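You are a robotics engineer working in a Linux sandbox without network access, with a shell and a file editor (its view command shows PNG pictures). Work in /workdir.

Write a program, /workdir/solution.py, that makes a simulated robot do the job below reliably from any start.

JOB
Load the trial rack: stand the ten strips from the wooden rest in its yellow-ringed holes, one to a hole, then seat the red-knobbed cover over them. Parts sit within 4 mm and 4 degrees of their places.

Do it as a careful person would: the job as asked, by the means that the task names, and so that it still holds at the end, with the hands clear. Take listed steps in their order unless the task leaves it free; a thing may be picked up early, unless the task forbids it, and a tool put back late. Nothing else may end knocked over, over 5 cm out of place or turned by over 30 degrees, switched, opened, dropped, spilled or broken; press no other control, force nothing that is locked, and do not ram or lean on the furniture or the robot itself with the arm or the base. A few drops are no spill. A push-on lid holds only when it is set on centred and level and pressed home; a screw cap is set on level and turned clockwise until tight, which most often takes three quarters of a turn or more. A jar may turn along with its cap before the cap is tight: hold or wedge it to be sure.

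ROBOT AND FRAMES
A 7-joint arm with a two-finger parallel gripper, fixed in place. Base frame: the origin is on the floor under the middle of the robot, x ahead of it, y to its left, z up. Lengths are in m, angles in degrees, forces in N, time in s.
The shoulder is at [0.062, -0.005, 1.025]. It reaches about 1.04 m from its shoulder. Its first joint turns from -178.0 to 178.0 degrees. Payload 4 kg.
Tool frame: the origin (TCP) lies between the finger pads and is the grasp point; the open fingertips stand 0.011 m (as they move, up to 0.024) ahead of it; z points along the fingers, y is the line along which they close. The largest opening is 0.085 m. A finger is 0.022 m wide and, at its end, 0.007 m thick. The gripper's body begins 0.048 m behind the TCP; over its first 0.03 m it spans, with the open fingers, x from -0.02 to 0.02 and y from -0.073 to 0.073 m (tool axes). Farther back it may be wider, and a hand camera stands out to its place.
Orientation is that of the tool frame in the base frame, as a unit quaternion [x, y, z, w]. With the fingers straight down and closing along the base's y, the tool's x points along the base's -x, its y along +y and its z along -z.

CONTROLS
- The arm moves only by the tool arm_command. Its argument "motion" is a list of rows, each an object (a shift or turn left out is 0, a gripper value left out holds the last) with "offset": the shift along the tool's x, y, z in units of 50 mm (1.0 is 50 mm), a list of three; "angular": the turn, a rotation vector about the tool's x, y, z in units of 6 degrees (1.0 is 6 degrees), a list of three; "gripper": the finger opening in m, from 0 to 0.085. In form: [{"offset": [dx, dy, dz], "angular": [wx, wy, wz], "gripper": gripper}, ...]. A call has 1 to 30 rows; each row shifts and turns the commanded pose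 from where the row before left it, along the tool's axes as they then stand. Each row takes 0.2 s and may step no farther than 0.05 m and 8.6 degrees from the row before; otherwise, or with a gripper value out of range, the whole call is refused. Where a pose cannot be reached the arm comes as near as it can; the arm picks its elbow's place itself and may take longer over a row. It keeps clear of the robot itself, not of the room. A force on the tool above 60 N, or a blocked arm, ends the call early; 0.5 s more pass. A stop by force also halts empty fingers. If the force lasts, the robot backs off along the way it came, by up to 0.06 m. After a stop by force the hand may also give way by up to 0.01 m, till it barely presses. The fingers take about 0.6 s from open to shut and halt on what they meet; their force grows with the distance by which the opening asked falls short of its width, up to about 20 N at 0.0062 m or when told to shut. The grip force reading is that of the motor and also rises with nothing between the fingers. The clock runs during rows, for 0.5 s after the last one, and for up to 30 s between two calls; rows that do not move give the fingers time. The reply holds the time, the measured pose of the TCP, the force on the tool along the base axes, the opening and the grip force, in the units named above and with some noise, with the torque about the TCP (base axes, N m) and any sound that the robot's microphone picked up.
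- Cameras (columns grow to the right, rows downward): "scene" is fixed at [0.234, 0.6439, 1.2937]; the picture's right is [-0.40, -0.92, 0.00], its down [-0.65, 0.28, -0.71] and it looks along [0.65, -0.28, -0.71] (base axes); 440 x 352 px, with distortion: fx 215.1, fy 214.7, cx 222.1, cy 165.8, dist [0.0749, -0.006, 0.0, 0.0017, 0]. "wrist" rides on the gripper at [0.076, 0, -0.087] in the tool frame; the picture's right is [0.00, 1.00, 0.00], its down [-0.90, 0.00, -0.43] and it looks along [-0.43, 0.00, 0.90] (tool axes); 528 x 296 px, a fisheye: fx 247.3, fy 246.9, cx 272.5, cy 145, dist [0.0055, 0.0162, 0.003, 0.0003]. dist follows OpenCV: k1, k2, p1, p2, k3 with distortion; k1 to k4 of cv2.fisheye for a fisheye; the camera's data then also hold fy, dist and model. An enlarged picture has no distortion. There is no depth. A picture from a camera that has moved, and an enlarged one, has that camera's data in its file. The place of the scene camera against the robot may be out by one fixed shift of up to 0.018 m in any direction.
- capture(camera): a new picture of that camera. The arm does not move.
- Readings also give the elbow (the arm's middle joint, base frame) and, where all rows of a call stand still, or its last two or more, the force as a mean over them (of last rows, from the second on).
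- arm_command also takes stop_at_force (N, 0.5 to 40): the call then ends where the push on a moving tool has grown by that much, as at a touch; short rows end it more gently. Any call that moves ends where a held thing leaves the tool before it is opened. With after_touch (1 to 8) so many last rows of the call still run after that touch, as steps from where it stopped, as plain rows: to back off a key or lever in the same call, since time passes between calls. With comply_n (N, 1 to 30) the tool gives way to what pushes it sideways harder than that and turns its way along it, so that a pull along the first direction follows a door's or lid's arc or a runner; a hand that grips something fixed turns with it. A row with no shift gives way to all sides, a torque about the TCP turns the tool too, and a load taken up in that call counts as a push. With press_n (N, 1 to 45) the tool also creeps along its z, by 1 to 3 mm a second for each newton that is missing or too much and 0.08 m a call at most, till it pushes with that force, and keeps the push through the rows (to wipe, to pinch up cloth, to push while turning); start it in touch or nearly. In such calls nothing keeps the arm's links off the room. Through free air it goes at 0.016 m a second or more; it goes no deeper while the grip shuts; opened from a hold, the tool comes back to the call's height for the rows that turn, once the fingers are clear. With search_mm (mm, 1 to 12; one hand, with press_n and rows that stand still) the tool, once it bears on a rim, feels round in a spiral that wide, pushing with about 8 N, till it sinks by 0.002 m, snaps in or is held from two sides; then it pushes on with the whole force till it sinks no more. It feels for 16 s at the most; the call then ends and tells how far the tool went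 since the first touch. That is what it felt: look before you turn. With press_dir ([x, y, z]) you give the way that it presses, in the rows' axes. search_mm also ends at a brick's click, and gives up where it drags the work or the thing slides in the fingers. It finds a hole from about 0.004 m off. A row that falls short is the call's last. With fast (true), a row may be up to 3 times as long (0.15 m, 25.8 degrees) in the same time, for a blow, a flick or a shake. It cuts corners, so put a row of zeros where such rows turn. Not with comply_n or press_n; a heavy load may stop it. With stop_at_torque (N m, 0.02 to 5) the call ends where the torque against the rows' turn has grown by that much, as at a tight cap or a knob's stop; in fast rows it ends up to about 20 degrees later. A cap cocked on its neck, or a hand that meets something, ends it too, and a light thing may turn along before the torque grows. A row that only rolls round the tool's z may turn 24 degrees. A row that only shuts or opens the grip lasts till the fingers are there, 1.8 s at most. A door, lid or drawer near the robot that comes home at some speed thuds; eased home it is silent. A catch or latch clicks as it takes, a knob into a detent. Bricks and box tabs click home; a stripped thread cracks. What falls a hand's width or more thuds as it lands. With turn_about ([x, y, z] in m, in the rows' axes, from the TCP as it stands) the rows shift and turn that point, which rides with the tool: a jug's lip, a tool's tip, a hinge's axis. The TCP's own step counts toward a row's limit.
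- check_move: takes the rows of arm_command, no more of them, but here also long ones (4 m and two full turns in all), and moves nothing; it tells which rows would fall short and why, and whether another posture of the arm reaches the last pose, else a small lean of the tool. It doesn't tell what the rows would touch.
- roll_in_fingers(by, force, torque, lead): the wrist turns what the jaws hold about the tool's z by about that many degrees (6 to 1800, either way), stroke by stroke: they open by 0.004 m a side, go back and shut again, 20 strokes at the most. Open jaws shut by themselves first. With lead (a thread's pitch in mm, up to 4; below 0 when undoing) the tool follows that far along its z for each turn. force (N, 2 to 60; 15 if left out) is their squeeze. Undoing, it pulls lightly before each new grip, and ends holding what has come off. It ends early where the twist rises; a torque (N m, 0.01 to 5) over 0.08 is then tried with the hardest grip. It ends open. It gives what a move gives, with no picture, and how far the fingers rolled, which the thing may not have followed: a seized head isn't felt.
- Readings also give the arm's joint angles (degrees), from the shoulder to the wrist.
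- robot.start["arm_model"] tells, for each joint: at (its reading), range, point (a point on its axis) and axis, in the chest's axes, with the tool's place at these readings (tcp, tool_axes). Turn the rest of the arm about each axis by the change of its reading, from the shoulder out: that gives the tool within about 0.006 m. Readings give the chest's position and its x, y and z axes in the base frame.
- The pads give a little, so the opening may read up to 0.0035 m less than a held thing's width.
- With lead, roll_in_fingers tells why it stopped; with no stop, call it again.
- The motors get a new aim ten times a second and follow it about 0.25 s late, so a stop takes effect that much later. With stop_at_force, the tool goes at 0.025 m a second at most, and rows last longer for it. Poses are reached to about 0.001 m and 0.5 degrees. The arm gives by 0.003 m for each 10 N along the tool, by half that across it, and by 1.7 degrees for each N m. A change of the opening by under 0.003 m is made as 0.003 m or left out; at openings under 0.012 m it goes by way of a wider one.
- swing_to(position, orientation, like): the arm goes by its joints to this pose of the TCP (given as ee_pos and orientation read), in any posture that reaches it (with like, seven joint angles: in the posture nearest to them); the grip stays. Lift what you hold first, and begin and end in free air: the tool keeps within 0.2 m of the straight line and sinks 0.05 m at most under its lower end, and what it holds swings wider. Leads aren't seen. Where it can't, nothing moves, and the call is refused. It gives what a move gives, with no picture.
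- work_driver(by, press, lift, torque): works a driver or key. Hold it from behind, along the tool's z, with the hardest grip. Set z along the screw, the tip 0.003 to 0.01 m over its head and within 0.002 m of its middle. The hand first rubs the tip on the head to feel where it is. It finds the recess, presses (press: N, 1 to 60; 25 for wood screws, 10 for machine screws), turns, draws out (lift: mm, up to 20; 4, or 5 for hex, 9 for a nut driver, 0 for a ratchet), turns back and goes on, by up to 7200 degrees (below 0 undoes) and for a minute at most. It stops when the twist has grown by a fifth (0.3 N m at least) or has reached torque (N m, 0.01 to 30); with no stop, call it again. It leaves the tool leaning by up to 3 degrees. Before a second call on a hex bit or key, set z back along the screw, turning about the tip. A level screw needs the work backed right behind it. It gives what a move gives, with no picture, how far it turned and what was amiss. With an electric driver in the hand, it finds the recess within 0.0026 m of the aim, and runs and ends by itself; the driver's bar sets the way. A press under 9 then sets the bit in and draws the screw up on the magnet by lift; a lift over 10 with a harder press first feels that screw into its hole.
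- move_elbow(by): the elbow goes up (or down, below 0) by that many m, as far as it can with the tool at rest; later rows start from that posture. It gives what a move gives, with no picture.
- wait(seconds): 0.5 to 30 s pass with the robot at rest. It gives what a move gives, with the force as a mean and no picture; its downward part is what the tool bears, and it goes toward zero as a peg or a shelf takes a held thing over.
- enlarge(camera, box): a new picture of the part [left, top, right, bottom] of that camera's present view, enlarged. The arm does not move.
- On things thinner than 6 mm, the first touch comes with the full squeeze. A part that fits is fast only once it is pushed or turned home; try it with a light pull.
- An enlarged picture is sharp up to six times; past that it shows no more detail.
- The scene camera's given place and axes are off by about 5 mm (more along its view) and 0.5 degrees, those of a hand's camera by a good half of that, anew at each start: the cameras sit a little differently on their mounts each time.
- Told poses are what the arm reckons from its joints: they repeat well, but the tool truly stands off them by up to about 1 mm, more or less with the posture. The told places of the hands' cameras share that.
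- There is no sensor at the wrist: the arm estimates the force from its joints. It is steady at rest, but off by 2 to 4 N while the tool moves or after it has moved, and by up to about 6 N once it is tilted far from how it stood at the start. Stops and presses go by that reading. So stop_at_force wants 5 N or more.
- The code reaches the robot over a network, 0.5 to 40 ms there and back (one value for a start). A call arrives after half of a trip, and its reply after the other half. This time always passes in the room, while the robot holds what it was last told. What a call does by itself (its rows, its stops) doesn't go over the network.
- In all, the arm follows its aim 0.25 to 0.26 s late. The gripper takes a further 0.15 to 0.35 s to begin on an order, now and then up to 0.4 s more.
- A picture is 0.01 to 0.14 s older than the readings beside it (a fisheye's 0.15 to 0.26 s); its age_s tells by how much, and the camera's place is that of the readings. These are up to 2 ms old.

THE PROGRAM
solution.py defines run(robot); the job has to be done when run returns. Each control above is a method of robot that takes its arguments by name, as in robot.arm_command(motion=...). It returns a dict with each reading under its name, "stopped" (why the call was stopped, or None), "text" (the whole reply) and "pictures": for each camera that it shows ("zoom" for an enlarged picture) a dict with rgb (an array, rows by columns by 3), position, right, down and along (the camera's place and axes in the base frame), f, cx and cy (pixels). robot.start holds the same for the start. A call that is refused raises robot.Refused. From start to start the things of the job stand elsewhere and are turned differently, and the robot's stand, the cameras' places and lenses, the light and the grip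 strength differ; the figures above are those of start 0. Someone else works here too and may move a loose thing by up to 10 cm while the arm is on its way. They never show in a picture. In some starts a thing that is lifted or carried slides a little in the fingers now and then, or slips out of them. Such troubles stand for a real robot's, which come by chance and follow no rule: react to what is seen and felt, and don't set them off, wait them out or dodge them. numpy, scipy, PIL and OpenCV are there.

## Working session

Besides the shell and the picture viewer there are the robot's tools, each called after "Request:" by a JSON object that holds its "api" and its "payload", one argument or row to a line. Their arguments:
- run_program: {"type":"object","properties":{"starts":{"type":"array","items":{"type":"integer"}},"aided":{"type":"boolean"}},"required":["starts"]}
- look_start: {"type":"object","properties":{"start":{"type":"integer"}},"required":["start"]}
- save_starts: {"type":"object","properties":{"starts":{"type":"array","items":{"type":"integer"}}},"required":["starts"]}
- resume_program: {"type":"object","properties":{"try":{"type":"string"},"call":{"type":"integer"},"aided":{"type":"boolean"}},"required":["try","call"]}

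Start 0 reads:
clock: 0.0
ee_pos: [0.3802, 0.2323, 1.0037]
orientation: [-0.001, 1.0, 0.0, 0.0]
wrist_force: [0.0, 0.0, 0.0]
ft_torque: [0.0, 0.0, 0.0]
finger_gap: 0.0853
gripper_force: 0.0
joint angles: [16.7, 16.3, -24.7, 97.2, 7.2, 68.1, 136.9]
elbow: [0.1719, 0.0269, 1.4291]
chest position: [0.0, -0.0001, 1.0247]
chest axes: [[1.0, 0.0004, 0.0], [-0.0004, 1.0, 0.0], [0.0, 0.0, 1.0]]
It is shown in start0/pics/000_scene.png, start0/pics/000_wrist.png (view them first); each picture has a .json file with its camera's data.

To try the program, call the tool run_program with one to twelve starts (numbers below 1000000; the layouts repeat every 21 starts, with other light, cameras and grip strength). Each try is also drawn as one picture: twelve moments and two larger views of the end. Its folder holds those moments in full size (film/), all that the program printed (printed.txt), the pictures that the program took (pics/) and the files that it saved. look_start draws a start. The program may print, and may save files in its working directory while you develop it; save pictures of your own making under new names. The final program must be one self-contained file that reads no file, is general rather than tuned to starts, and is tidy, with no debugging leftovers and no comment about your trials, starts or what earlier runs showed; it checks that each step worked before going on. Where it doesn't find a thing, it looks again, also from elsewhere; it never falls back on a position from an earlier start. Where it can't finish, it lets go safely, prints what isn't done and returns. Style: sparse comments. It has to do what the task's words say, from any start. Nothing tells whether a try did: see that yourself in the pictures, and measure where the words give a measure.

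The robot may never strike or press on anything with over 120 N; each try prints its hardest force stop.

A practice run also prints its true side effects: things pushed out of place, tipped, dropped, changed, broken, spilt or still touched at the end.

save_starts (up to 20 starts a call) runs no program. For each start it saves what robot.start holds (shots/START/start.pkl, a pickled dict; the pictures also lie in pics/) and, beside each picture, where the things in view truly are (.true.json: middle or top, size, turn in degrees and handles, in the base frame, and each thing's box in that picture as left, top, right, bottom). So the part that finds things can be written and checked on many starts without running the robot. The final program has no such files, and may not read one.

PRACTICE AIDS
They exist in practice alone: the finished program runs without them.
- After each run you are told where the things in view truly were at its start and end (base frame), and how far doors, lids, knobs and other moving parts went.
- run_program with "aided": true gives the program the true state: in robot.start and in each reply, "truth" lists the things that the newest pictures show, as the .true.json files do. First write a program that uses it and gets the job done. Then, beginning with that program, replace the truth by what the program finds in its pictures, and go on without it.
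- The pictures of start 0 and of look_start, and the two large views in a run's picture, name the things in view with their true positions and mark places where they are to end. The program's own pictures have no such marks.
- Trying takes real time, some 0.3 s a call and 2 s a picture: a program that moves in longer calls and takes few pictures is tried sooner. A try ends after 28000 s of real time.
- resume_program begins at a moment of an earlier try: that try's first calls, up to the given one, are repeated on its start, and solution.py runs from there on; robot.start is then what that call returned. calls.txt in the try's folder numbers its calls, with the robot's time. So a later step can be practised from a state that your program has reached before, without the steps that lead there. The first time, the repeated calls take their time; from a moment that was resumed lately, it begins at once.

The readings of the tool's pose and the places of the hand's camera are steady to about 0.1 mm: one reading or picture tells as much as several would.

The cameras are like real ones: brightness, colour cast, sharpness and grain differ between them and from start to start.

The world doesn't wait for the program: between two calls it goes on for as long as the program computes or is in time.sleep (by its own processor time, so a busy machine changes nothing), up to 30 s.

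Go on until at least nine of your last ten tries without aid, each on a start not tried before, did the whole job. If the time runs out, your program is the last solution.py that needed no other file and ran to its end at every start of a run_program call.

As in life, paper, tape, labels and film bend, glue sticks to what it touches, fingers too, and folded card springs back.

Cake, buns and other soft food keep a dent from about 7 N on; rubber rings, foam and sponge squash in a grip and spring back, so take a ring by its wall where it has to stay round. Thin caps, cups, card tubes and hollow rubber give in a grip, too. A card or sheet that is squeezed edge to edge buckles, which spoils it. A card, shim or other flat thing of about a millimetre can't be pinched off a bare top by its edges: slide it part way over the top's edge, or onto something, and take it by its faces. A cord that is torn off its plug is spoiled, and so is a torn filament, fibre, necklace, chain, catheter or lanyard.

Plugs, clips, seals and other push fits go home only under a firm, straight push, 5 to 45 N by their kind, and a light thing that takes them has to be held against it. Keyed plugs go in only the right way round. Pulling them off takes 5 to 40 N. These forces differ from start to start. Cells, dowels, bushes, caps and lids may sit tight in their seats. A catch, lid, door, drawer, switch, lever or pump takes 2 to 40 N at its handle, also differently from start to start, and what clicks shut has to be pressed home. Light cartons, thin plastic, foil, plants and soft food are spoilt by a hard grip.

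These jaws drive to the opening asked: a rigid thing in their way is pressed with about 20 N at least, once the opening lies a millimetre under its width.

```bash
cd /workdir; ls -laR . | head -50; cat start0/pics/*.json
```

```text
.:
total 16
drwxr-xr-x  4 agent agent 4096 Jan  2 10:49 .
drwxr-xr-x 22 root  root  4096 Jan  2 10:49 ..
drwxr-xr-x  2 agent agent 4096 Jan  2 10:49 pics
drwxr-xr-x  3 agent agent 4096 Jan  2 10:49 start0

./pics:
total 8
drwxr-xr-x 2 agent agent 4096 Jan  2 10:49 .
drwxr-xr-x 4 agent agent 4096 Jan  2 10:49 ..

./start0:
total 12
drwxr-xr-x 3 agent agent 4096 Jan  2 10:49 .
drwxr-xr-x 4 agent agent 4096 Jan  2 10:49 ..
drwxr-xr-x 2 agent agent 4096 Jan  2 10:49 pics

./start0/pics:
total 432
drwxr-xr-x 2 agent agent   4096 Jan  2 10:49 .
drwxr-xr-x 3 agent agent   4096 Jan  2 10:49 ..
-rw-r--r-- 1 agent agent    272 Jan  1  1970 000_scene.json
-rw-r--r-- 1 agent agent 239900 Jan  1  1970 000_scene.png
-rw-r--r-- 1 agent agent    268 Jan  1  1970 000_wrist.json
-rw-r--r-- 1 agent agent 182333 Jan  1  1970 000_wrist.png
{"position": [0.234, 0.6439, 1.2937], "right": [-0.3999, -0.9165, 0.0], "down": [-0.6483, 0.2829, -0.7069], "along": [0.6479, -0.2827, -0.7073], "f": 215.1, "cx": 222.1, "cy": 165.8, "fy": 214.7, "dist": [0.0749, -0.006, 0.0, 0.0017, 0], "model": "radial", "age_s": 0.103}{"position": [0.3035, 0.2325, 1.0904], "right": [-0.0019, 1.0, -0.0001], "down": [0.903, 0.0017, 0.4297], "along": [0.4297, 0.0006, -0.903], "f": 247.3, "cx": 272.5, "cy": 145.0, "fy": 246.9, "dist": [0.0055, 0.0162, 0.003, 0.0003], "model": "fisheye", "age_s": 0.235}
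```

View /workdir/start0/pics/000_scene.png

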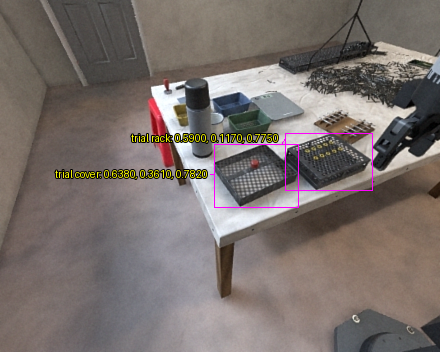

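View /workdir/start0/pics/000_wrist.png

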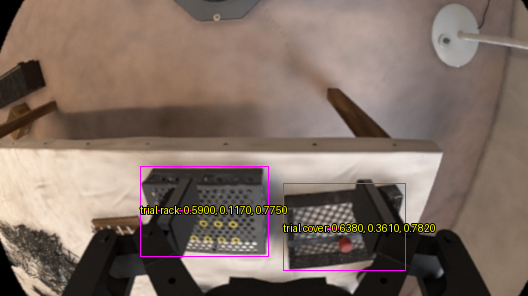

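Request:
{"api": "save_starts", "payload": {
  "starts": [0,1,2,3,4,5,6,7,8,9,10,11,12,13,14,15,16,17,18,19]
}}

```text
shots/0: start.pkl, pics/000_scene.true.json, pics/000_wrist.true.json
shots/1: start.pkl, pics/000_scene.true.json, pics/000_wrist.true.json
shots/2: start.pkl, pics/000_scene.true.json, pics/000_wrist.true.json
shots/3: start.pkl, pics/000_scene.true.json, pics/000_wrist.true.json
shots/4: start.pkl, pics/000_scene.true.json, pics/000_wrist.true.json
shots/5: start.pkl, pics/000_scene.true.json, pics/000_wrist.true.json
shots/6: start.pkl, pics/000_scene.true.json, pics/000_wrist.true.json
shots/7: start.pkl, pics/000_scene.true.json, pics/000_wrist.true.json
shots/8: start.pkl, pics/000_scene.true.json, pics/000_wrist.true.json
shots/9: start.pkl, pics/000_scene.true.json, pics/000_wrist.true.json
shots/10: start.pkl, pics/000_scene.true.json, pics/000_wrist.true.json
shots/11: start.pkl, pics/000_scene.true.json, pics/000_wrist.true.json
shots/12: start.pkl, pics/000_scene.true.json, pics/000_wrist.true.json
shots/13: start.pkl, pics/000_scene.true.json, pics/000_wrist.true.json
shots/14: start.pkl, pics/000_scene.true.json, pics/000_wrist.true.json
shots/15: start.pkl, pics/000_scene.true.json, pics/000_wrist.true.json
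shots/16: start.pkl, pics/000_scene.true.json, pics/000_wrist.true.json
shots/17: start.pkl, pics/000_scene.true.json, pics/000_wrist.true.json
shots/18: start.pkl, pics/000_scene.true.json, pics/000_wrist.true.json
shots/19: start.pkl, pics/000_scene.true.json, pics/000_wrist.true.json
```

Request:
{"api": "look_start", "payload": {
  "start": 1
}}

```text
clock: 0.0
ee_pos: [0.4426, 0.3151, 1.0621]
orientation: [-0.001, 1.0, 0.0, 0.0]
wrist_force: [0.0, 0.0, 0.0]
ft_torque: [0.0, 0.0, 0.0]
finger_gap: 0.0853
gripper_force: 0.0
joint angles: [36.4, 26.0, -5.0, 70.0, 2.2, 84.1, 139.0]
elbow: [0.211, 0.1049, 1.403]
chest position: [-0.0, 0.0, 1.0247]
chest axes: [[1.0, 0.0004, 0.0], [-0.0004, 1.0, 0.0], [0.0, 0.0, 1.0]]
pictures: runs/002_start1/pics/000_scene.png, runs/002_start1/pics/000_wrist.png
```

```bash
cd /workdir; ls -R shots/0 runs; cat shots/0/pics/*.true.json; echo; python3 -c "
import pickle
s=pickle.load(open('shots/0/start.pkl','rb'))
for k,v in s.items():
    if k!='pictures': print(k,repr(v))
print({k:{a:(b.shape if a=='rgb' else b) for a,b in v.items()} for k,v in s['pictures'].items()})
"; nproc; free -g; python3 -V; pip list 2>/dev/null
```

```text
runs:
002_start1

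runs/002_start1:
pics

runs/002_start1/pics:
000_scene.json
000_scene.png
000_wrist.json
000_wrist.png

shots/0:
pics
start.pkl

shots/0/pics:
000_scene.json
000_scene.png
000_scene.true.json
000_wrist.json
000_wrist.png
000_wrist.true.json
{"time_s": 0.0, "things": [{"name": "trial rack", "centre": [0.59, 0.117, 0.775], "size": [0.2, 0.16, 0.05], "yaw": -88.0, "tilt": 0, "foot_top_z": [0.75, 0.8], "box": [285, 133, 372, 190]}, {"name": "trial cover", "centre": [0.638, 0.361, 0.782], "size": [0.21, 0.17, 0.065], "yaw": 95.0, "tilt": 0, "foot_top_z": [0.75, 0.815], "box": [214, 144, 298, 207]}]}{"time_s": 0.0, "things": [{"name": "trial rack", "centre": [0.59, 0.117, 0.775], "size": [0.2, 0.16, 0.05], "yaw": -88.0, "tilt": 0, "foot_top_z": [0.75, 0.8], "box": [140, 166, 268, 256]}, {"name": "trial cover", "centre": [0.638, 0.361, 0.782], "size": [0.21, 0.17, 0.065], "yaw": 95.0, "tilt": 0, "foot_top_z": [0.75, 0.815], "box": [283, 183, 405, 270]}]}
stopped None
text 'clock: 0.0\nee_pos: [0.3802, 0.2323, 1.0037]\norientation: [-0.001, 1.0, 0.0, 0.0]\nwrist_force: [0.0, 0.0, 0.0]\nft_torque: [0.0, 0.0, 0.0]\nfinger_gap: 0.0853\ngripper_force: 0.0\njoint angles: [16.7, 16.3, -24.7, 97.2, 7.2, 68.1, 136.9]\nelbow: [0.1719, 0.0269, 1.4291]\nchest position: [0.0, -0.0001, 1.0247]\nchest axes: [[1.0, 0.0004, 0.0], [-0.0004, 1.0, 0.0], [0.0, 0.0, 1.0]]'
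clock 0.0
ee_pos [0.3802, 0.2323, 1.0037]
orientation [-0.001, 1.0, 0.0, 0.0]
wrist_force [0.0, 0.0, 0.0]
ft_torque [0.0, 0.0, 0.0]
finger_gap 0.0853
gripper_force 0.0
joint angles [16.7, 16.3, -24.7, 97.2, 7.2, 68.1, 136.9]
elbow [0.1719, 0.0269, 1.4291]
chest position [0.0, -0.0001, 1.0247]
chest axes [[1.0, 0.0004, 0.0], [-0.0004, 1.0, 0.0], [0.0, 0.0, 1.0]]
arm_model {'at': [16.67, 16.26, -24.7, 97.21, 7.25, 68.1, 136.88], 'range': [[-175.0, 175.0], [-126.0, 126.0], [-175.0, 175.0], [2.0, 145.0], [-175.0, 175.0], [-117.0, 117.0], [-175.0, 175.0]], 'point': [[0.06, 0.0, -0.1284], [0.0615, -0.0052, 0.0], [0.1198, 0.0056, 0.202], [0.1721, 0.0273, 0.4047], [0.309, 0.1646, 0.3277], [0.3805, 0.232, 0.2882], [0.3804, 0.2321, 0.1207]], 'axis': [[0.0, 0.0, 1.0], [-0.2868, 0.958, 0.0], [-0.2683, -0.0803, -0.96], [-0.6448, 0.7553, 0.117], [-0.6764, -0.6352, 0.373], [-0.6846, 0.7289, -0.0001], [-0.0001, 0.0, 1.0]], 'slides': [False, False, False, False, False, False, False], 'tcp': [0.3804, 0.2321, -0.0213], 'tool_axes': [[-1.0, -0.0014, -0.0001], [-0.0014, 1.0, 0.0], [0.0001, 0.0, -1.0]]}
{'scene': {'position': array([0.234 , 0.6439, 1.2937]), 'right': array([-0.3999, -0.9165,  0.    ]), 'down': array([-0.6483,  0.2829, -0.7069]), 'along': array([ 0.6479, -0.2827, -0.7073]), 'f': 215.1, 'cx': 222.1, 'cy': 165.8, 'fy': 214.7, 'dist': array([ 0.0749, -0.006 ,  0.    ,  0.0017,  0.    ]), 'model': 'radial', 'age_s': 0.103, 'rgb': (352, 440, 3)}, 'wrist': {'position': array([0.3035, 0.2325, 1.0904]), 'right': array([-1.9e-03,  1.0e+00, -1.0e-04]), 'down': array([0.903 , 0.0017, 0.4297]), 'along': array([ 4.297e-01,  6.000e-04, -9.030e-01]), 'f': 247.3, 'cx': 272.5, 'cy': 145.0, 'fy': 246.9, 'dist': array([0.0055, 0.0162, 0.003 , 0.0003]), 'model': 'fisheye', 'age_s': 0.235, 'rgb':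 (296, 528, 3)}}
2
               total        used        free      shared  buff/cache   available
Mem:               3           0           3           0           0           3
Swap:              0           0           0
Python 3.13.15
```

View /workdir/runs/002_start1/pics/000_scene.png

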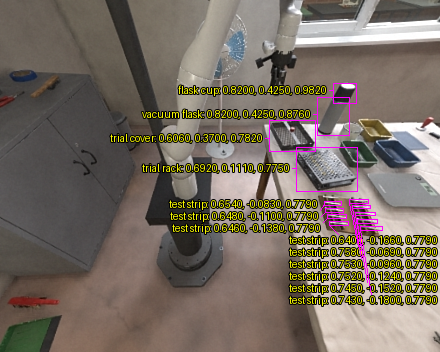

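View /workdir/runs/002_start1/pics/000_wrist.png

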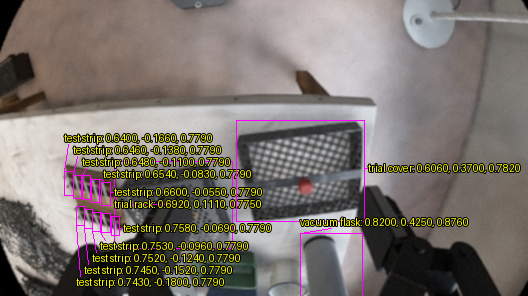

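```bash
cd /workdir; cat > t1.py <<'E'
import json,pickle,numpy as np
for i in range(20):
    s=pickle.load(open(f'shots/{i}/start.pkl','rb'))
    print('==',i,s['ee_pos'],s['orientation'],s['chest position'],s['pictures']['scene']['position'],s['pictures']['scene']['f'],s['pictures']['scene']['rgb'].shape,s['pictures']['wrist']['f'],s['pictures']['wrist']['rgb'].shape)
    seen=set()
    for c in ['scene','wrist']:
        t=json.load(open(f'shots/{i}/pics/000_{c}.true.json'))
        for th in t['things']:
            k=(th['name'],tuple(th.get('centre',[])))
            if k in seen: continue
            seen.add(k)
            th=dict(th); th.pop('box')
            if th['name']=='test strip' and i>1 and sum(1 for x in seen if x[0]=='test strip')>1: continue
            print('  ',c,th)
E
python3 t1.py
```

```text
== 0 [0.3802, 0.2323, 1.0037] [-0.001, 1.0, 0.0, 0.0] [0.0, -0.0001, 1.0247] [0.234  0.6439 1.2937] 215.1 (352, 440, 3) 247.3 (296, 528, 3)
   scene {'name': 'trial rack', 'centre': [0.59, 0.117, 0.775], 'size': [0.2, 0.16, 0.05], 'yaw': -88.0, 'tilt': 0, 'foot_top_z': [0.75, 0.8]}
   scene {'name': 'trial cover', 'centre': [0.638, 0.361, 0.782], 'size': [0.21, 0.17, 0.065], 'yaw': 95.0, 'tilt': 0, 'foot_top_z': [0.75, 0.815]}
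== 1 [0.4426, 0.3151, 1.0621] [-0.001, 1.0, 0.0, 0.0] [-0.0, 0.0, 1.0247] [ 0.2201 -0.4854  1.4531] 187.0 (352, 440, 3) 247.3 (296, 528, 3)
   scene {'name': 'trial rack', 'centre': [0.692, 0.111, 0.775], 'size': [0.2, 0.16, 0.05], 'yaw': 102.0, 'tilt': 0, 'foot_top_z': [0.75, 0.8]}Traceback (most recent call last):
  File "/workdir/t1.py", line 12, in <module>
    th=dict(th); th.pop('box')
                 ~~~~~~^^^^^^^
KeyError: 'box'
```

```bash
cd /workdir; python3 -c "
import cv2,numpy as np
ims=[cv2.imread(f'shots/{i}/pics/000_scene.png') for i in range(20)]
ims=[cv2.resize(i,(440,352)) for i in ims]
cv2.imwrite('m1.png',np.vstack([np.hstack(ims[r*4:r*4+4]) for r in range(5)]))
ims=[cv2.imread(f'shots/{i}/pics/000_wrist.png') for i in range(20)]
ims=[cv2.resize(i,(528,296)) for i in ims]
cv2.imwrite('m2.png',np.vstack([np.hstack(ims[r*4:r*4+4]) for r in range(5)]))
"
```

```text
(no output)
```

```bash
cd /workdir; sed -i "s/th.pop('box')/th.pop('box',None)/" t1.py; python3 t1.py
```

```text
== 0 [0.3802, 0.2323, 1.0037] [-0.001, 1.0, 0.0, 0.0] [0.0, -0.0001, 1.0247] [0.234  0.6439 1.2937] 215.1 (352, 440, 3) 247.3 (296, 528, 3)
   scene {'name': 'trial rack', 'centre': [0.59, 0.117, 0.775], 'size': [0.2, 0.16, 0.05], 'yaw': -88.0, 'tilt': 0, 'foot_top_z': [0.75, 0.8]}
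   scene {'name': 'trial cover', 'centre': [0.638, 0.361, 0.782], 'size': [0.21, 0.17, 0.065], 'yaw': 95.0, 'tilt': 0, 'foot_top_z': [0.75, 0.815]}
== 1 [0.4426, 0.3151, 1.0621] [-0.001, 1.0, 0.0, 0.0] [-0.0, 0.0, 1.0247] [ 0.2201 -0.4854  1.4531] 187.0 (352, 440, 3) 247.3 (296, 528, 3)
   scene {'name': 'trial rack', 'centre': [0.692, 0.111, 0.775], 'size': [0.2, 0.16, 0.05], 'yaw': 102.0, 'tilt': 0, 'foot_top_z': [0.75, 0.8]}
   scene {'name': 'test strip', 'centre': [0.66, -0.055, 0.779], 'size': [0.064, 0.005, 0.002], 'yaw': -6.0, 'tilt': 0, 'foot_top_z': [0.778, 0.78]}
   scene {'name': 'test strip', 'centre': [0.654, -0.083, 0.779], 'size': [0.064, 0.005, 0.002], 'yaw': -9.0, 'tilt': 0, 'foot_top_z': [0.778, 0.78]}
   scene {'name': 'test strip', 'centre': [0.648, -0.11, 0.779], 'size': [0.064, 0.005, 0.002], 'yaw': -9.0, 'tilt': 0, 'foot_top_z': [0.778, 0.78]}
   scene {'name': 'test strip', 'centre': [0.646, -0.138, 0.779], 'size': [0.064, 0.005, 0.002], 'yaw': -11.0, 'tilt': 0, 'foot_top_z': [0.778, 0.78]}
   scene {'name': 'test strip', 'centre': [0.64, -0.166, 0.779], 'size': [0.064, 0.005, 0.002], 'yaw': -5.0, 'tilt': 0, 'foot_top_z': [0.778, 0.78]}
   scene {'name': 'test strip', 'centre': [0.758, -0.069, 0.779], 'size': [0.064, 0.005, 0.002], 'yaw': -9.0, 'tilt': 0, 'foot_top_z': [0.778, 0.78]}
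   scene {'name': 'test strip', 'centre': [0.753, -0.096, 0.779], 'size': [0.064, 0.005, 0.002], 'yaw': -5.0, 'tilt': 0, 'foot_top_z': [0.778, 0.78]}
   scene {'name': 'test strip', 'centre': [0.752, -0.124, 0.779], 'size': [0.064, 0.005, 0.002], 'yaw': -6.0, 'tilt': 0, 'foot_top_z': [0.778, 0.78]}
   scene {'name': 'test strip', 'centre': [0.745, -0.152, 0.779], 'size': [0.064, 0.005, 0.002], 'yaw': -8.0, 'tilt': 0, 'foot_top_z': [0.778, 0.78]}
   scene {'name': 'test strip', 'centre': [0.743, -0.18, 0.779], 'size': [0.064, 0.005, 0.002], 'yaw': -10.0, 'tilt': 0, 'foot_top_z': [0.778, 0.78]}
   scene {'name': 'trial cover', 'centre': [0.606, 0.37, 0.782], 'size': [0.21, 0.17, 0.065], 'yaw': 98.0, 'tilt': 0, 'foot_top_z': [0.75, 0.815]}
   scene {'name': 'flask cup', 'centre': [0.82, 0.425, 0.982], 'size': [0.074, 0.072, 0.066], 'yaw': 90.0, 'tilt': 0, 'foot_top_z': [0.949, 1.015]}
   scene {'name': 'vacuum flask', 'centre': [0.82, 0.425, 0.876], 'size': [0.076, 0.076, 0.253], 'yaw': 90.0, 'tilt': 0, 'foot_top_z': [0.75, 1.003]}
== 2 [0.4588, 0.036, 1.0333] [0.001, 1.0, 0.0, 0.0] [-0.0, 0.0, 1.0249] [ 0.2314 -0.6369  1.2962] 177.9 (352, 440, 3) 247.3 (296, 528, 3)
   scene {'name': 'trial rack', 'centre': [0.561, 0.116, 0.775], 'size': [0.2, 0.16, 0.05], 'yaw': -167.0, 'tilt': 0, 'foot_top_z': [0.75, 0.8]}
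   scene {'name': 'test strip', 'centre': [0.642, -0.039, 0.779], 'size': [0.064, 0.005, 0.002], 'yaw': -4.0, 'tilt': 0, 'foot_top_z': [0.778, 0.78]}
   scene {'name': 'trial cover', 'centre': [0.611, 0.353, 0.782], 'size': [0.21, 0.17, 0.065], 'yaw': -95.0, 'tilt': 0, 'foot_top_z': [0.75, 0.815]}
   scene {'name': 'wooden rest', 'centre': [0.685, -0.1, 0.764], 'size': [0.15, 0.17, 0.028], 'yaw': -96.0, 'tilt': 0, 'foot_top_z': [0.75, 0.778]}
== 3 [0.5225, -0.1495, 1.0265] [0.0, 1.0, 0.0, 0.0] [0.0001, 0.0001, 1.0248] [0.4085 0.4896 1.2921] 173.1 (352, 440, 3) 247.3 (296, 528, 3)
   scene {'name': 'trial rack', 'centre': [0.681, 0.199, 0.775], 'size': [0.2, 0.16, 0.05], 'yaw': -163.0, 'tilt': 0, 'foot_top_z': [0.75, 0.8]}
   scene {'name': 'test strip', 'centre': [0.668, 0.046, 0.779], 'size': [0.064, 0.005, 0.002], 'yaw': 2.0, 'tilt': 0, 'foot_top_z': [0.778, 0.78]}
   scene {'name': 'trial cover', 'centre': [0.688, 0.45, 0.782], 'size': [0.21, 0.17, 0.065], 'yaw': -73.0, 'tilt': 0, 'foot_top_z': [0.75, 0.815]}
   scene {'name': 'wooden rest', 'centre': [0.716, -0.01, 0.764], 'size': [0.15, 0.17, 0.028], 'yaw': -90.0, 'tilt': 0, 'foot_top_z': [0.75, 0.778]}
== 4 [0.4177, -0.192, 1.0875] [0.0, 1.0, 0.0, 0.001] [0.0001, -0.0001, 1.0249] [0.231  0.4874 1.4554] 144.8 (352, 440, 3) 247.3 (296, 528, 3)
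   scene {'name': 'trial rack', 'centre': [0.706, 0.271, 0.775], 'size': [0.2, 0.16, 0.05], 'yaw': -98.0, 'tilt': 0, 'foot_top_z': [0.75, 0.8]}
   scene {'name': 'test strip', 'centre': [0.632, 0.055, 0.779], 'size': [0.064, 0.005, 0.002], 'yaw': 23.0, 'tilt': 0, 'foot_top_z': [0.778, 0.78]}
   scene {'name': 'trial cover', 'centre': [0.695, 0.538, 0.782], 'size': [0.21, 0.17, 0.065], 'yaw': -110.0, 'tilt': 0, 'foot_top_z': [0.75, 0.815]}
== 5 [0.4631, 0.2189, 1.0306] [0.0, 1.0, 0.001, -0.001] [-0.0001, -0.0002, 1.0247] [ 0.0596 -0.6353  1.4564] 193.4 (352, 440, 3) 247.3 (296, 528, 3)
   scene {'name': 'trial rack', 'centre': [0.673, 0.165, 0.775], 'size': [0.2, 0.16, 0.05], 'yaw': 89.0, 'tilt': 0, 'foot_top_z': [0.75, 0.8]}
   scene {'name': 'test strip', 'centre': [0.595, -0.028, 0.779], 'size': [0.064, 0.005, 0.002], 'yaw': 23.0, 'tilt': 0, 'foot_top_z': [0.778, 0.78]}
   scene {'name': 'trial cover', 'centre': [0.694, 0.474, 0.782], 'size': [0.21, 0.17, 0.065], 'yaw': -111.0, 'tilt': 0, 'foot_top_z': [0.75, 0.815]}
   scene {'name': 'wooden rest', 'centre': [0.66, -0.063, 0.764], 'size': [0.15, 0.17, 0.028], 'yaw': -69.0, 'tilt': 0, 'foot_top_z': [0.75, 0.778]}
== 6 [0.4484, 0.307, 1.0545] [0.0, 1.0, 0.0, 0.0] [-0.0, -0.0001, 1.0248] [ 0.2359 -0.4888  1.2997] 167.9 (352, 440, 3) 247.3 (296, 528, 3)
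   scene {'name': 'trial rack', 'centre': [0.722, 0.187, 0.775], 'size': [0.2, 0.16, 0.05], 'yaw': -91.0, 'tilt': 0, 'foot_top_z': [0.75, 0.8]}
   scene {'name': 'test strip', 'centre': [0.597, -0.002, 0.779], 'size': [0.064, 0.005, 0.002], 'yaw': 26.0, 'tilt': 0, 'foot_top_z': [0.778, 0.78]}
   scene {'name': 'trial cover', 'centre': [0.637, 0.476, 0.782], 'size': [0.21, 0.17, 0.065], 'yaw': -173.0, 'tilt': 0, 'foot_top_z': [0.75, 0.815]}
   scene {'name': 'flask cup', 'centre': [0.82, 0.525, 0.982], 'size': [0.074, 0.072, 0.066], 'yaw': 90.0, 'tilt': 0, 'foot_top_z': [0.949, 1.015]}
== 7 [0.1587, -0.4312, 1.0701] [0.003, 1.0, 0.002, 0.001] [-0.0001, -0.0002, 1.0247] [0.4007 0.48   1.4611] 216.1 (352, 440, 3) 247.3 (296, 528, 3)
   scene {'name': 'trial rack', 'centre': [0.486, -0.47, 0.775], 'size': [0.2, 0.16, 0.05], 'yaw': 84.0, 'tilt': 0, 'foot_top_z': [0.75, 0.8]}
   scene {'name': 'test strip', 'centre': [0.327, -0.553, 0.779], 'size': [0.064, 0.005, 0.002], 'yaw': -111.0, 'tilt': 0, 'foot_top_z': [0.778, 0.78]}
   scene {'name': 'trial cover', 'centre': [0.78, -0.478, 0.782], 'size': [0.21, 0.17, 0.065], 'yaw': 81.0, 'tilt': 0, 'foot_top_z': [0.75, 0.815]}
   scene {'name': 'wooden rest', 'centre': [0.257, -0.576, 0.764], 'size': [0.15, 0.17, 0.028], 'yaw': 158.0, 'tilt': 0, 'foot_top_z': [0.75, 0.778]}
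   scene {'name': 'heaped strip', 'centre': [-0.073, -0.618, 0.754], 'size': [0.064, 0.005, 0.002], 'yaw': -2.0, 'tilt': 6, 'foot_top_z': [0.75, 0.759]}
   scene {'name': 'heaped strip', 'centre': [-0.08, -0.617, 0.759], 'size': [0.064, 0.005, 0.002], 'yaw': 27.0, 'tilt': 6, 'foot_top_z': [0.755, 0.764]}
   scene {'name': 'heaped strip', 'centre': [-0.084, -0.618, 0.757], 'size': [0.064, 0.005, 0.002], 'yaw': -6.0, 'tilt': 6, 'foot_top_z': [0.753, 0.762]}
== 8 [0.4208, -0.1853, 1.0874] [0.0, 1.0, 0.0, 0.0] [0.0002, -0.0001, 1.0247] [0.4048 0.634  1.2954] 185.2 (352, 440, 3) 247.3 (296, 528, 3)
   scene {'name': 'trial rack', 'centre': [0.711, 0.168, 0.775], 'size': [0.2, 0.16, 0.05], 'yaw': -166.0, 'tilt': 0, 'foot_top_z': [0.75, 0.8]}
   scene {'name': 'test strip', 'centre': [0.648, -0.041, 0.779], 'size': [0.064, 0.005, 0.002], 'yaw': -2.0, 'tilt': 0, 'foot_top_z': [0.778, 0.78]}
   scene {'name': 'trial cover', 'centre': [0.683, 0.402, 0.782], 'size': [0.21, 0.17, 0.065], 'yaw': -169.0, 'tilt': 0, 'foot_top_z': [0.75, 0.815]}
   scene {'name': 'wooden rest', 'centre': [0.698, -0.07, 0.764], 'size': [0.15, 0.17, 0.028], 'yaw': -91.0, 'tilt': 0, 'foot_top_z': [0.75, 0.778]}
== 9 [0.458, 0.0393, 1.0749] [0.0, 1.0, 0.0, 0.001] [-0.0001, -0.0, 1.0248] [0.0666 0.6421 1.2978] 212.0 (352, 440, 3) 247.3 (296, 528, 3)
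   scene {'name': 'trial rack', 'centre': [0.637, 0.186, 0.775], 'size': [0.2, 0.16, 0.05], 'yaw': -90.0, 'tilt': 0, 'foot_top_z': [0.75, 0.8]}
   scene {'name': 'test strip', 'centre': [0.548, 0.028, 0.779], 'size': [0.064, 0.005, 0.002], 'yaw': -6.0, 'tilt': 0, 'foot_top_z': [0.778, 0.78]}
   scene {'name': 'trial cover', 'centre': [0.606, 0.417, 0.782], 'size': [0.21, 0.17, 0.065], 'yaw': -83.0, 'tilt': 0, 'foot_top_z': [0.75, 0.815]}
   scene {'name': 'wooden rest', 'centre': [0.588, -0.034, 0.764], 'size': [0.15, 0.17, 0.028], 'yaw': -98.0, 'tilt': 0, 'foot_top_z': [0.75, 0.778]}
== 10 [0.4387, -0.3218, 1.0621] [0.0, 1.0, -0.001, 0.001] [0.0, -0.0001, 1.0249] [0.0638 0.4883 1.4573] 184.2 (352, 440, 3) 247.3 (296, 528, 3)
   scene {'name': 'trial rack', 'centre': [0.724, 0.093, 0.775], 'size': [0.2, 0.16, 0.05], 'yaw': 87.0, 'tilt': 0, 'foot_top_z': [0.75, 0.8]}
   scene {'name': 'test strip', 'centre': [0.636, -0.167, 0.779], 'size': [0.064, 0.005, 0.002], 'yaw': -36.0, 'tilt': 0, 'foot_top_z': [0.778, 0.78]}
   scene {'name': 'trial cover', 'centre': [0.693, 0.366, 0.782], 'size': [0.21, 0.17, 0.065], 'yaw': -83.0, 'tilt': 0, 'foot_top_z': [0.75, 0.815]}
   scene {'name': 'wooden rest', 'centre': [0.693, -0.172, 0.764], 'size': [0.15, 0.17, 0.028], 'yaw': -123.0, 'tilt': 0, 'foot_top_z': [0.75, 0.778]}
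== 11 [0.456, 0.0591, 1.0993] [0.0, 1.0, -0.001, 0.0] [0.0, -0.0001, 1.025] [0.2267 0.6363 1.4537] 227.8 (352, 440, 3) 247.3 (296, 528, 3)
   scene {'name': 'trial rack', 'centre': [0.653, 0.136, 0.775], 'size': [0.2, 0.16, 0.05], 'yaw': -80.0, 'tilt': 0, 'foot_top_z': [0.75, 0.8]}
   scene {'name': 'test strip', 'centre': [0.652, -0.038, 0.779], 'size': [0.064, 0.005, 0.002], 'yaw': -17.0, 'tilt': 0, 'foot_top_z': [0.778, 0.78]}
   scene {'name': 'trial cover', 'centre': [0.634, 0.403, 0.782], 'size': [0.21, 0.17, 0.065], 'yaw': 121.0, 'tilt': 0, 'foot_top_z': [0.75, 0.815]}
   scene {'name': 'wooden rest', 'centre': [0.68, -0.107, 0.764], 'size': [0.15, 0.17, 0.028], 'yaw': -109.0, 'tilt': 0, 'foot_top_z': [0.75, 0.778]}
== 12 [0.333, -0.317, 1.04] [0.0, 1.0, 0.0, 0.0] [-0.0001, 0.0001, 1.0248] [0.3951 0.4915 1.4498] 145.5 (352, 440, 3) 247.3 (296, 528, 3)
   scene {'name': 'trial rack', 'centre': [0.564, 0.127, 0.775], 'size': [0.2, 0.16, 0.05], 'yaw': -76.0, 'tilt': 0, 'foot_top_z': [0.75, 0.8]}
   scene {'name': 'test strip', 'centre': [0.546, -0.044, 0.779], 'size': [0.064, 0.005, 0.002], 'yaw': -22.0, 'tilt': 0, 'foot_top_z': [0.778, 0.78]}
   scene {'name': 'trial cover', 'centre': [0.598, 0.403, 0.782], 'size': [0.21, 0.17, 0.065], 'yaw': 98.0, 'tilt': 0, 'foot_top_z': [0.75, 0.815]}
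   scene {'name': 'wooden rest', 'centre': [0.568, -0.115, 0.764], 'size': [0.15, 0.17, 0.028], 'yaw': -114.0, 'tilt': 0, 'foot_top_z': [0.75, 0.778]}
== 13 [0.3266, -0.3085, 1.0469] [-0.001, 1.0, 0.0, 0.0] [0.0002, -0.0003, 1.0248] [0.4046 0.4881 1.4516] 213.0 (352, 440, 3) 247.3 (296, 528, 3)
   scene {'name': 'trial rack', 'centre': [0.678, 0.133, 0.775], 'size': [0.2, 0.16, 0.05], 'yaw': 148.0, 'tilt': 0, 'foot_top_z': [0.75, 0.8]}
   scene {'name': 'test strip', 'centre': [0.581, -0.142, 0.779], 'size': [0.064, 0.005, 0.002], 'yaw': -12.0, 'tilt': 0, 'foot_top_z': [0.778, 0.78]}
   scene {'name': 'trial cover', 'centre': [0.628, 0.362, 0.782], 'size': [0.21, 0.17, 0.065], 'yaw': 2.0, 'tilt': 0, 'foot_top_z': [0.75, 0.815]}
   scene {'name': 'wooden rest', 'centre': [0.625, -0.179, 0.764], 'size': [0.15, 0.17, 0.028], 'yaw': -100.0, 'tilt': 0, 'foot_top_z': [0.75, 0.778]}
== 14 [0.3788, 0.2314, 1.0081] [-0.001, 1.0, 0.0, 0.001] [-0.0, -0.0001, 1.0248] [0.2217 0.6397 1.4501] 173.0 (352, 440, 3) 247.3 (296, 528, 3)
   scene {'name': 'trial rack', 'centre': [0.761, 0.2, 0.775], 'size': [0.2, 0.16, 0.05], 'yaw': 97.0, 'tilt': 0, 'foot_top_z': [0.75, 0.8]}
   scene {'name': 'test strip', 'centre': [0.65, -0.084, 0.779], 'size': [0.064, 0.005, 0.002], 'yaw': 4.0, 'tilt': 0, 'foot_top_z': [0.778, 0.78]}
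   scene {'name': 'trial cover', 'centre': [0.736, 0.453, 0.782], 'size': [0.21, 0.17, 0.065], 'yaw': -85.0, 'tilt': 0, 'foot_top_z': [0.75, 0.815]}
== 15 [0.4538, 0.2992, 1.0262] [0.0, 1.0, 0.0, 0.0] [0.0001, 0.0001, 1.0247] [ 0.2321 -0.4886  1.2953] 185.7 (352, 440, 3) 247.3 (296, 528, 3)
   scene {'name': 'trial rack', 'centre': [0.649, 0.299, 0.775], 'size': [0.2, 0.16, 0.05], 'yaw': 120.0, 'tilt': 0, 'foot_top_z': [0.75, 0.8]}
   scene {'name': 'test strip', 'centre': [0.603, 0.084, 0.779], 'size': [0.064, 0.005, 0.002], 'yaw': 14.0, 'tilt': 0, 'foot_top_z': [0.778, 0.78]}
   scene {'name': 'trial cover', 'centre': [0.651, 0.535, 0.782], 'size': [0.21, 0.17, 0.065], 'yaw': 2.0, 'tilt': 0, 'foot_top_z': [0.75, 0.815]}
   scene {'name': 'wooden rest', 'centre': [0.662, 0.04, 0.764], 'size': [0.15, 0.17, 0.028], 'yaw': -78.0, 'tilt': 0, 'foot_top_z': [0.75, 0.778]}
== 16 [0.3567, -0.3135, 1.0755] [0.0, 1.0, 0.0, 0.0] [-0.0001, -0.0, 1.0249] [0.2312 0.4872 1.2958] 217.9 (352, 440, 3) 247.3 (296, 528, 3)
   scene {'name': 'trial rack', 'centre': [0.686, 0.063, 0.775], 'size': [0.2, 0.16, 0.05], 'yaw': -168.0, 'tilt': 0, 'foot_top_z': [0.75, 0.8]}
   scene {'name': 'test strip', 'centre': [0.579, -0.142, 0.779], 'size': [0.064, 0.005, 0.002], 'yaw': 16.0, 'tilt': 0, 'foot_top_z': [0.778, 0.78]}
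   scene {'name': 'trial cover', 'centre': [0.658, 0.35, 0.782], 'size': [0.21, 0.17, 0.065], 'yaw': -81.0, 'tilt': 0, 'foot_top_z': [0.75, 0.815]}
   scene {'name': 'wooden rest', 'centre': [0.639, -0.185, 0.764], 'size': [0.15, 0.17, 0.028], 'yaw': -76.0, 'tilt': 0, 'foot_top_z': [0.75, 0.778]}
== 17 [0.3817, 0.3167, 1.0395] [0.0, 1.0, 0.0, 0.0] [0.0, -0.0002, 1.0249] [ 0.2255 -0.4835  1.2962] 185.4 (352, 440, 3) 247.3 (296, 528, 3)
   scene {'name': 'trial rack', 'centre': [0.623, 0.281, 0.775], 'size': [0.2, 0.16, 0.05], 'yaw': -23.0, 'tilt': 0, 'foot_top_z': [0.75, 0.8]}
   scene {'name': 'test strip', 'centre': [0.628, 0.032, 0.779], 'size': [0.064, 0.005, 0.002], 'yaw': 8.0, 'tilt': 0, 'foot_top_z': [0.778, 0.78]}
   scene {'name': 'trial cover', 'centre': [0.546, 0.564, 0.782], 'size': [0.21, 0.17, 0.065], 'yaw': -90.0, 'tilt': 0, 'foot_top_z': [0.75, 0.815]}
== 18 [0.4558, 0.0584, 1.0412] [-0.001, 1.0, 0.0, 0.0] [0.0002, 0.0, 1.0246] [0.2347 0.6403 1.2965] 215.6 (352, 440, 3) 247.3 (296, 528, 3)
   scene {'name': 'trial rack', 'centre': [0.64, 0.135, 0.775], 'size': [0.2, 0.16, 0.05], 'yaw': -179.0, 'tilt': 0, 'foot_top_z': [0.75, 0.8]}
   scene {'name': 'test strip', 'centre': [0.498, -0.049, 0.779], 'size': [0.064, 0.005, 0.002], 'yaw': 14.0, 'tilt': 0, 'foot_top_z': [0.778, 0.78]}
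   scene {'name': 'trial cover', 'centre': [0.582, 0.366, 0.782], 'size': [0.21, 0.17, 0.065], 'yaw': 174.0, 'tilt': 0, 'foot_top_z': [0.75, 0.815]}
   scene {'name': 'wooden rest', 'centre': [0.557, -0.094, 0.764], 'size': [0.15, 0.17, 0.028], 'yaw': -78.0, 'tilt': 0, 'foot_top_z': [0.75, 0.778]}
== 19 [0.3742, -0.254, 1.0686] [0.0, 1.0, 0.0, 0.001] [-0.0002, 0.0002, 1.0248] [0.0647 0.6395 1.2972] 212.1 (352, 440, 3) 247.3 (296, 528, 3)
   scene {'name': 'trial rack', 'centre': [0.668, 0.235, 0.775], 'size': [0.2, 0.16, 0.05], 'yaw': -113.0, 'tilt': 0, 'foot_top_z': [0.75, 0.8]}
   scene {'name': 'test strip', 'centre': [0.556, 0.051, 0.779], 'size': [0.064, 0.005, 0.002], 'yaw': -7.0, 'tilt': 0, 'foot_top_z': [0.778, 0.78]}
   scene {'name': 'trial cover', 'centre': [0.628, 0.503, 0.782], 'size': [0.21, 0.17, 0.065], 'yaw': -79.0, 'tilt': 0, 'foot_top_z': [0.75, 0.815]}
```

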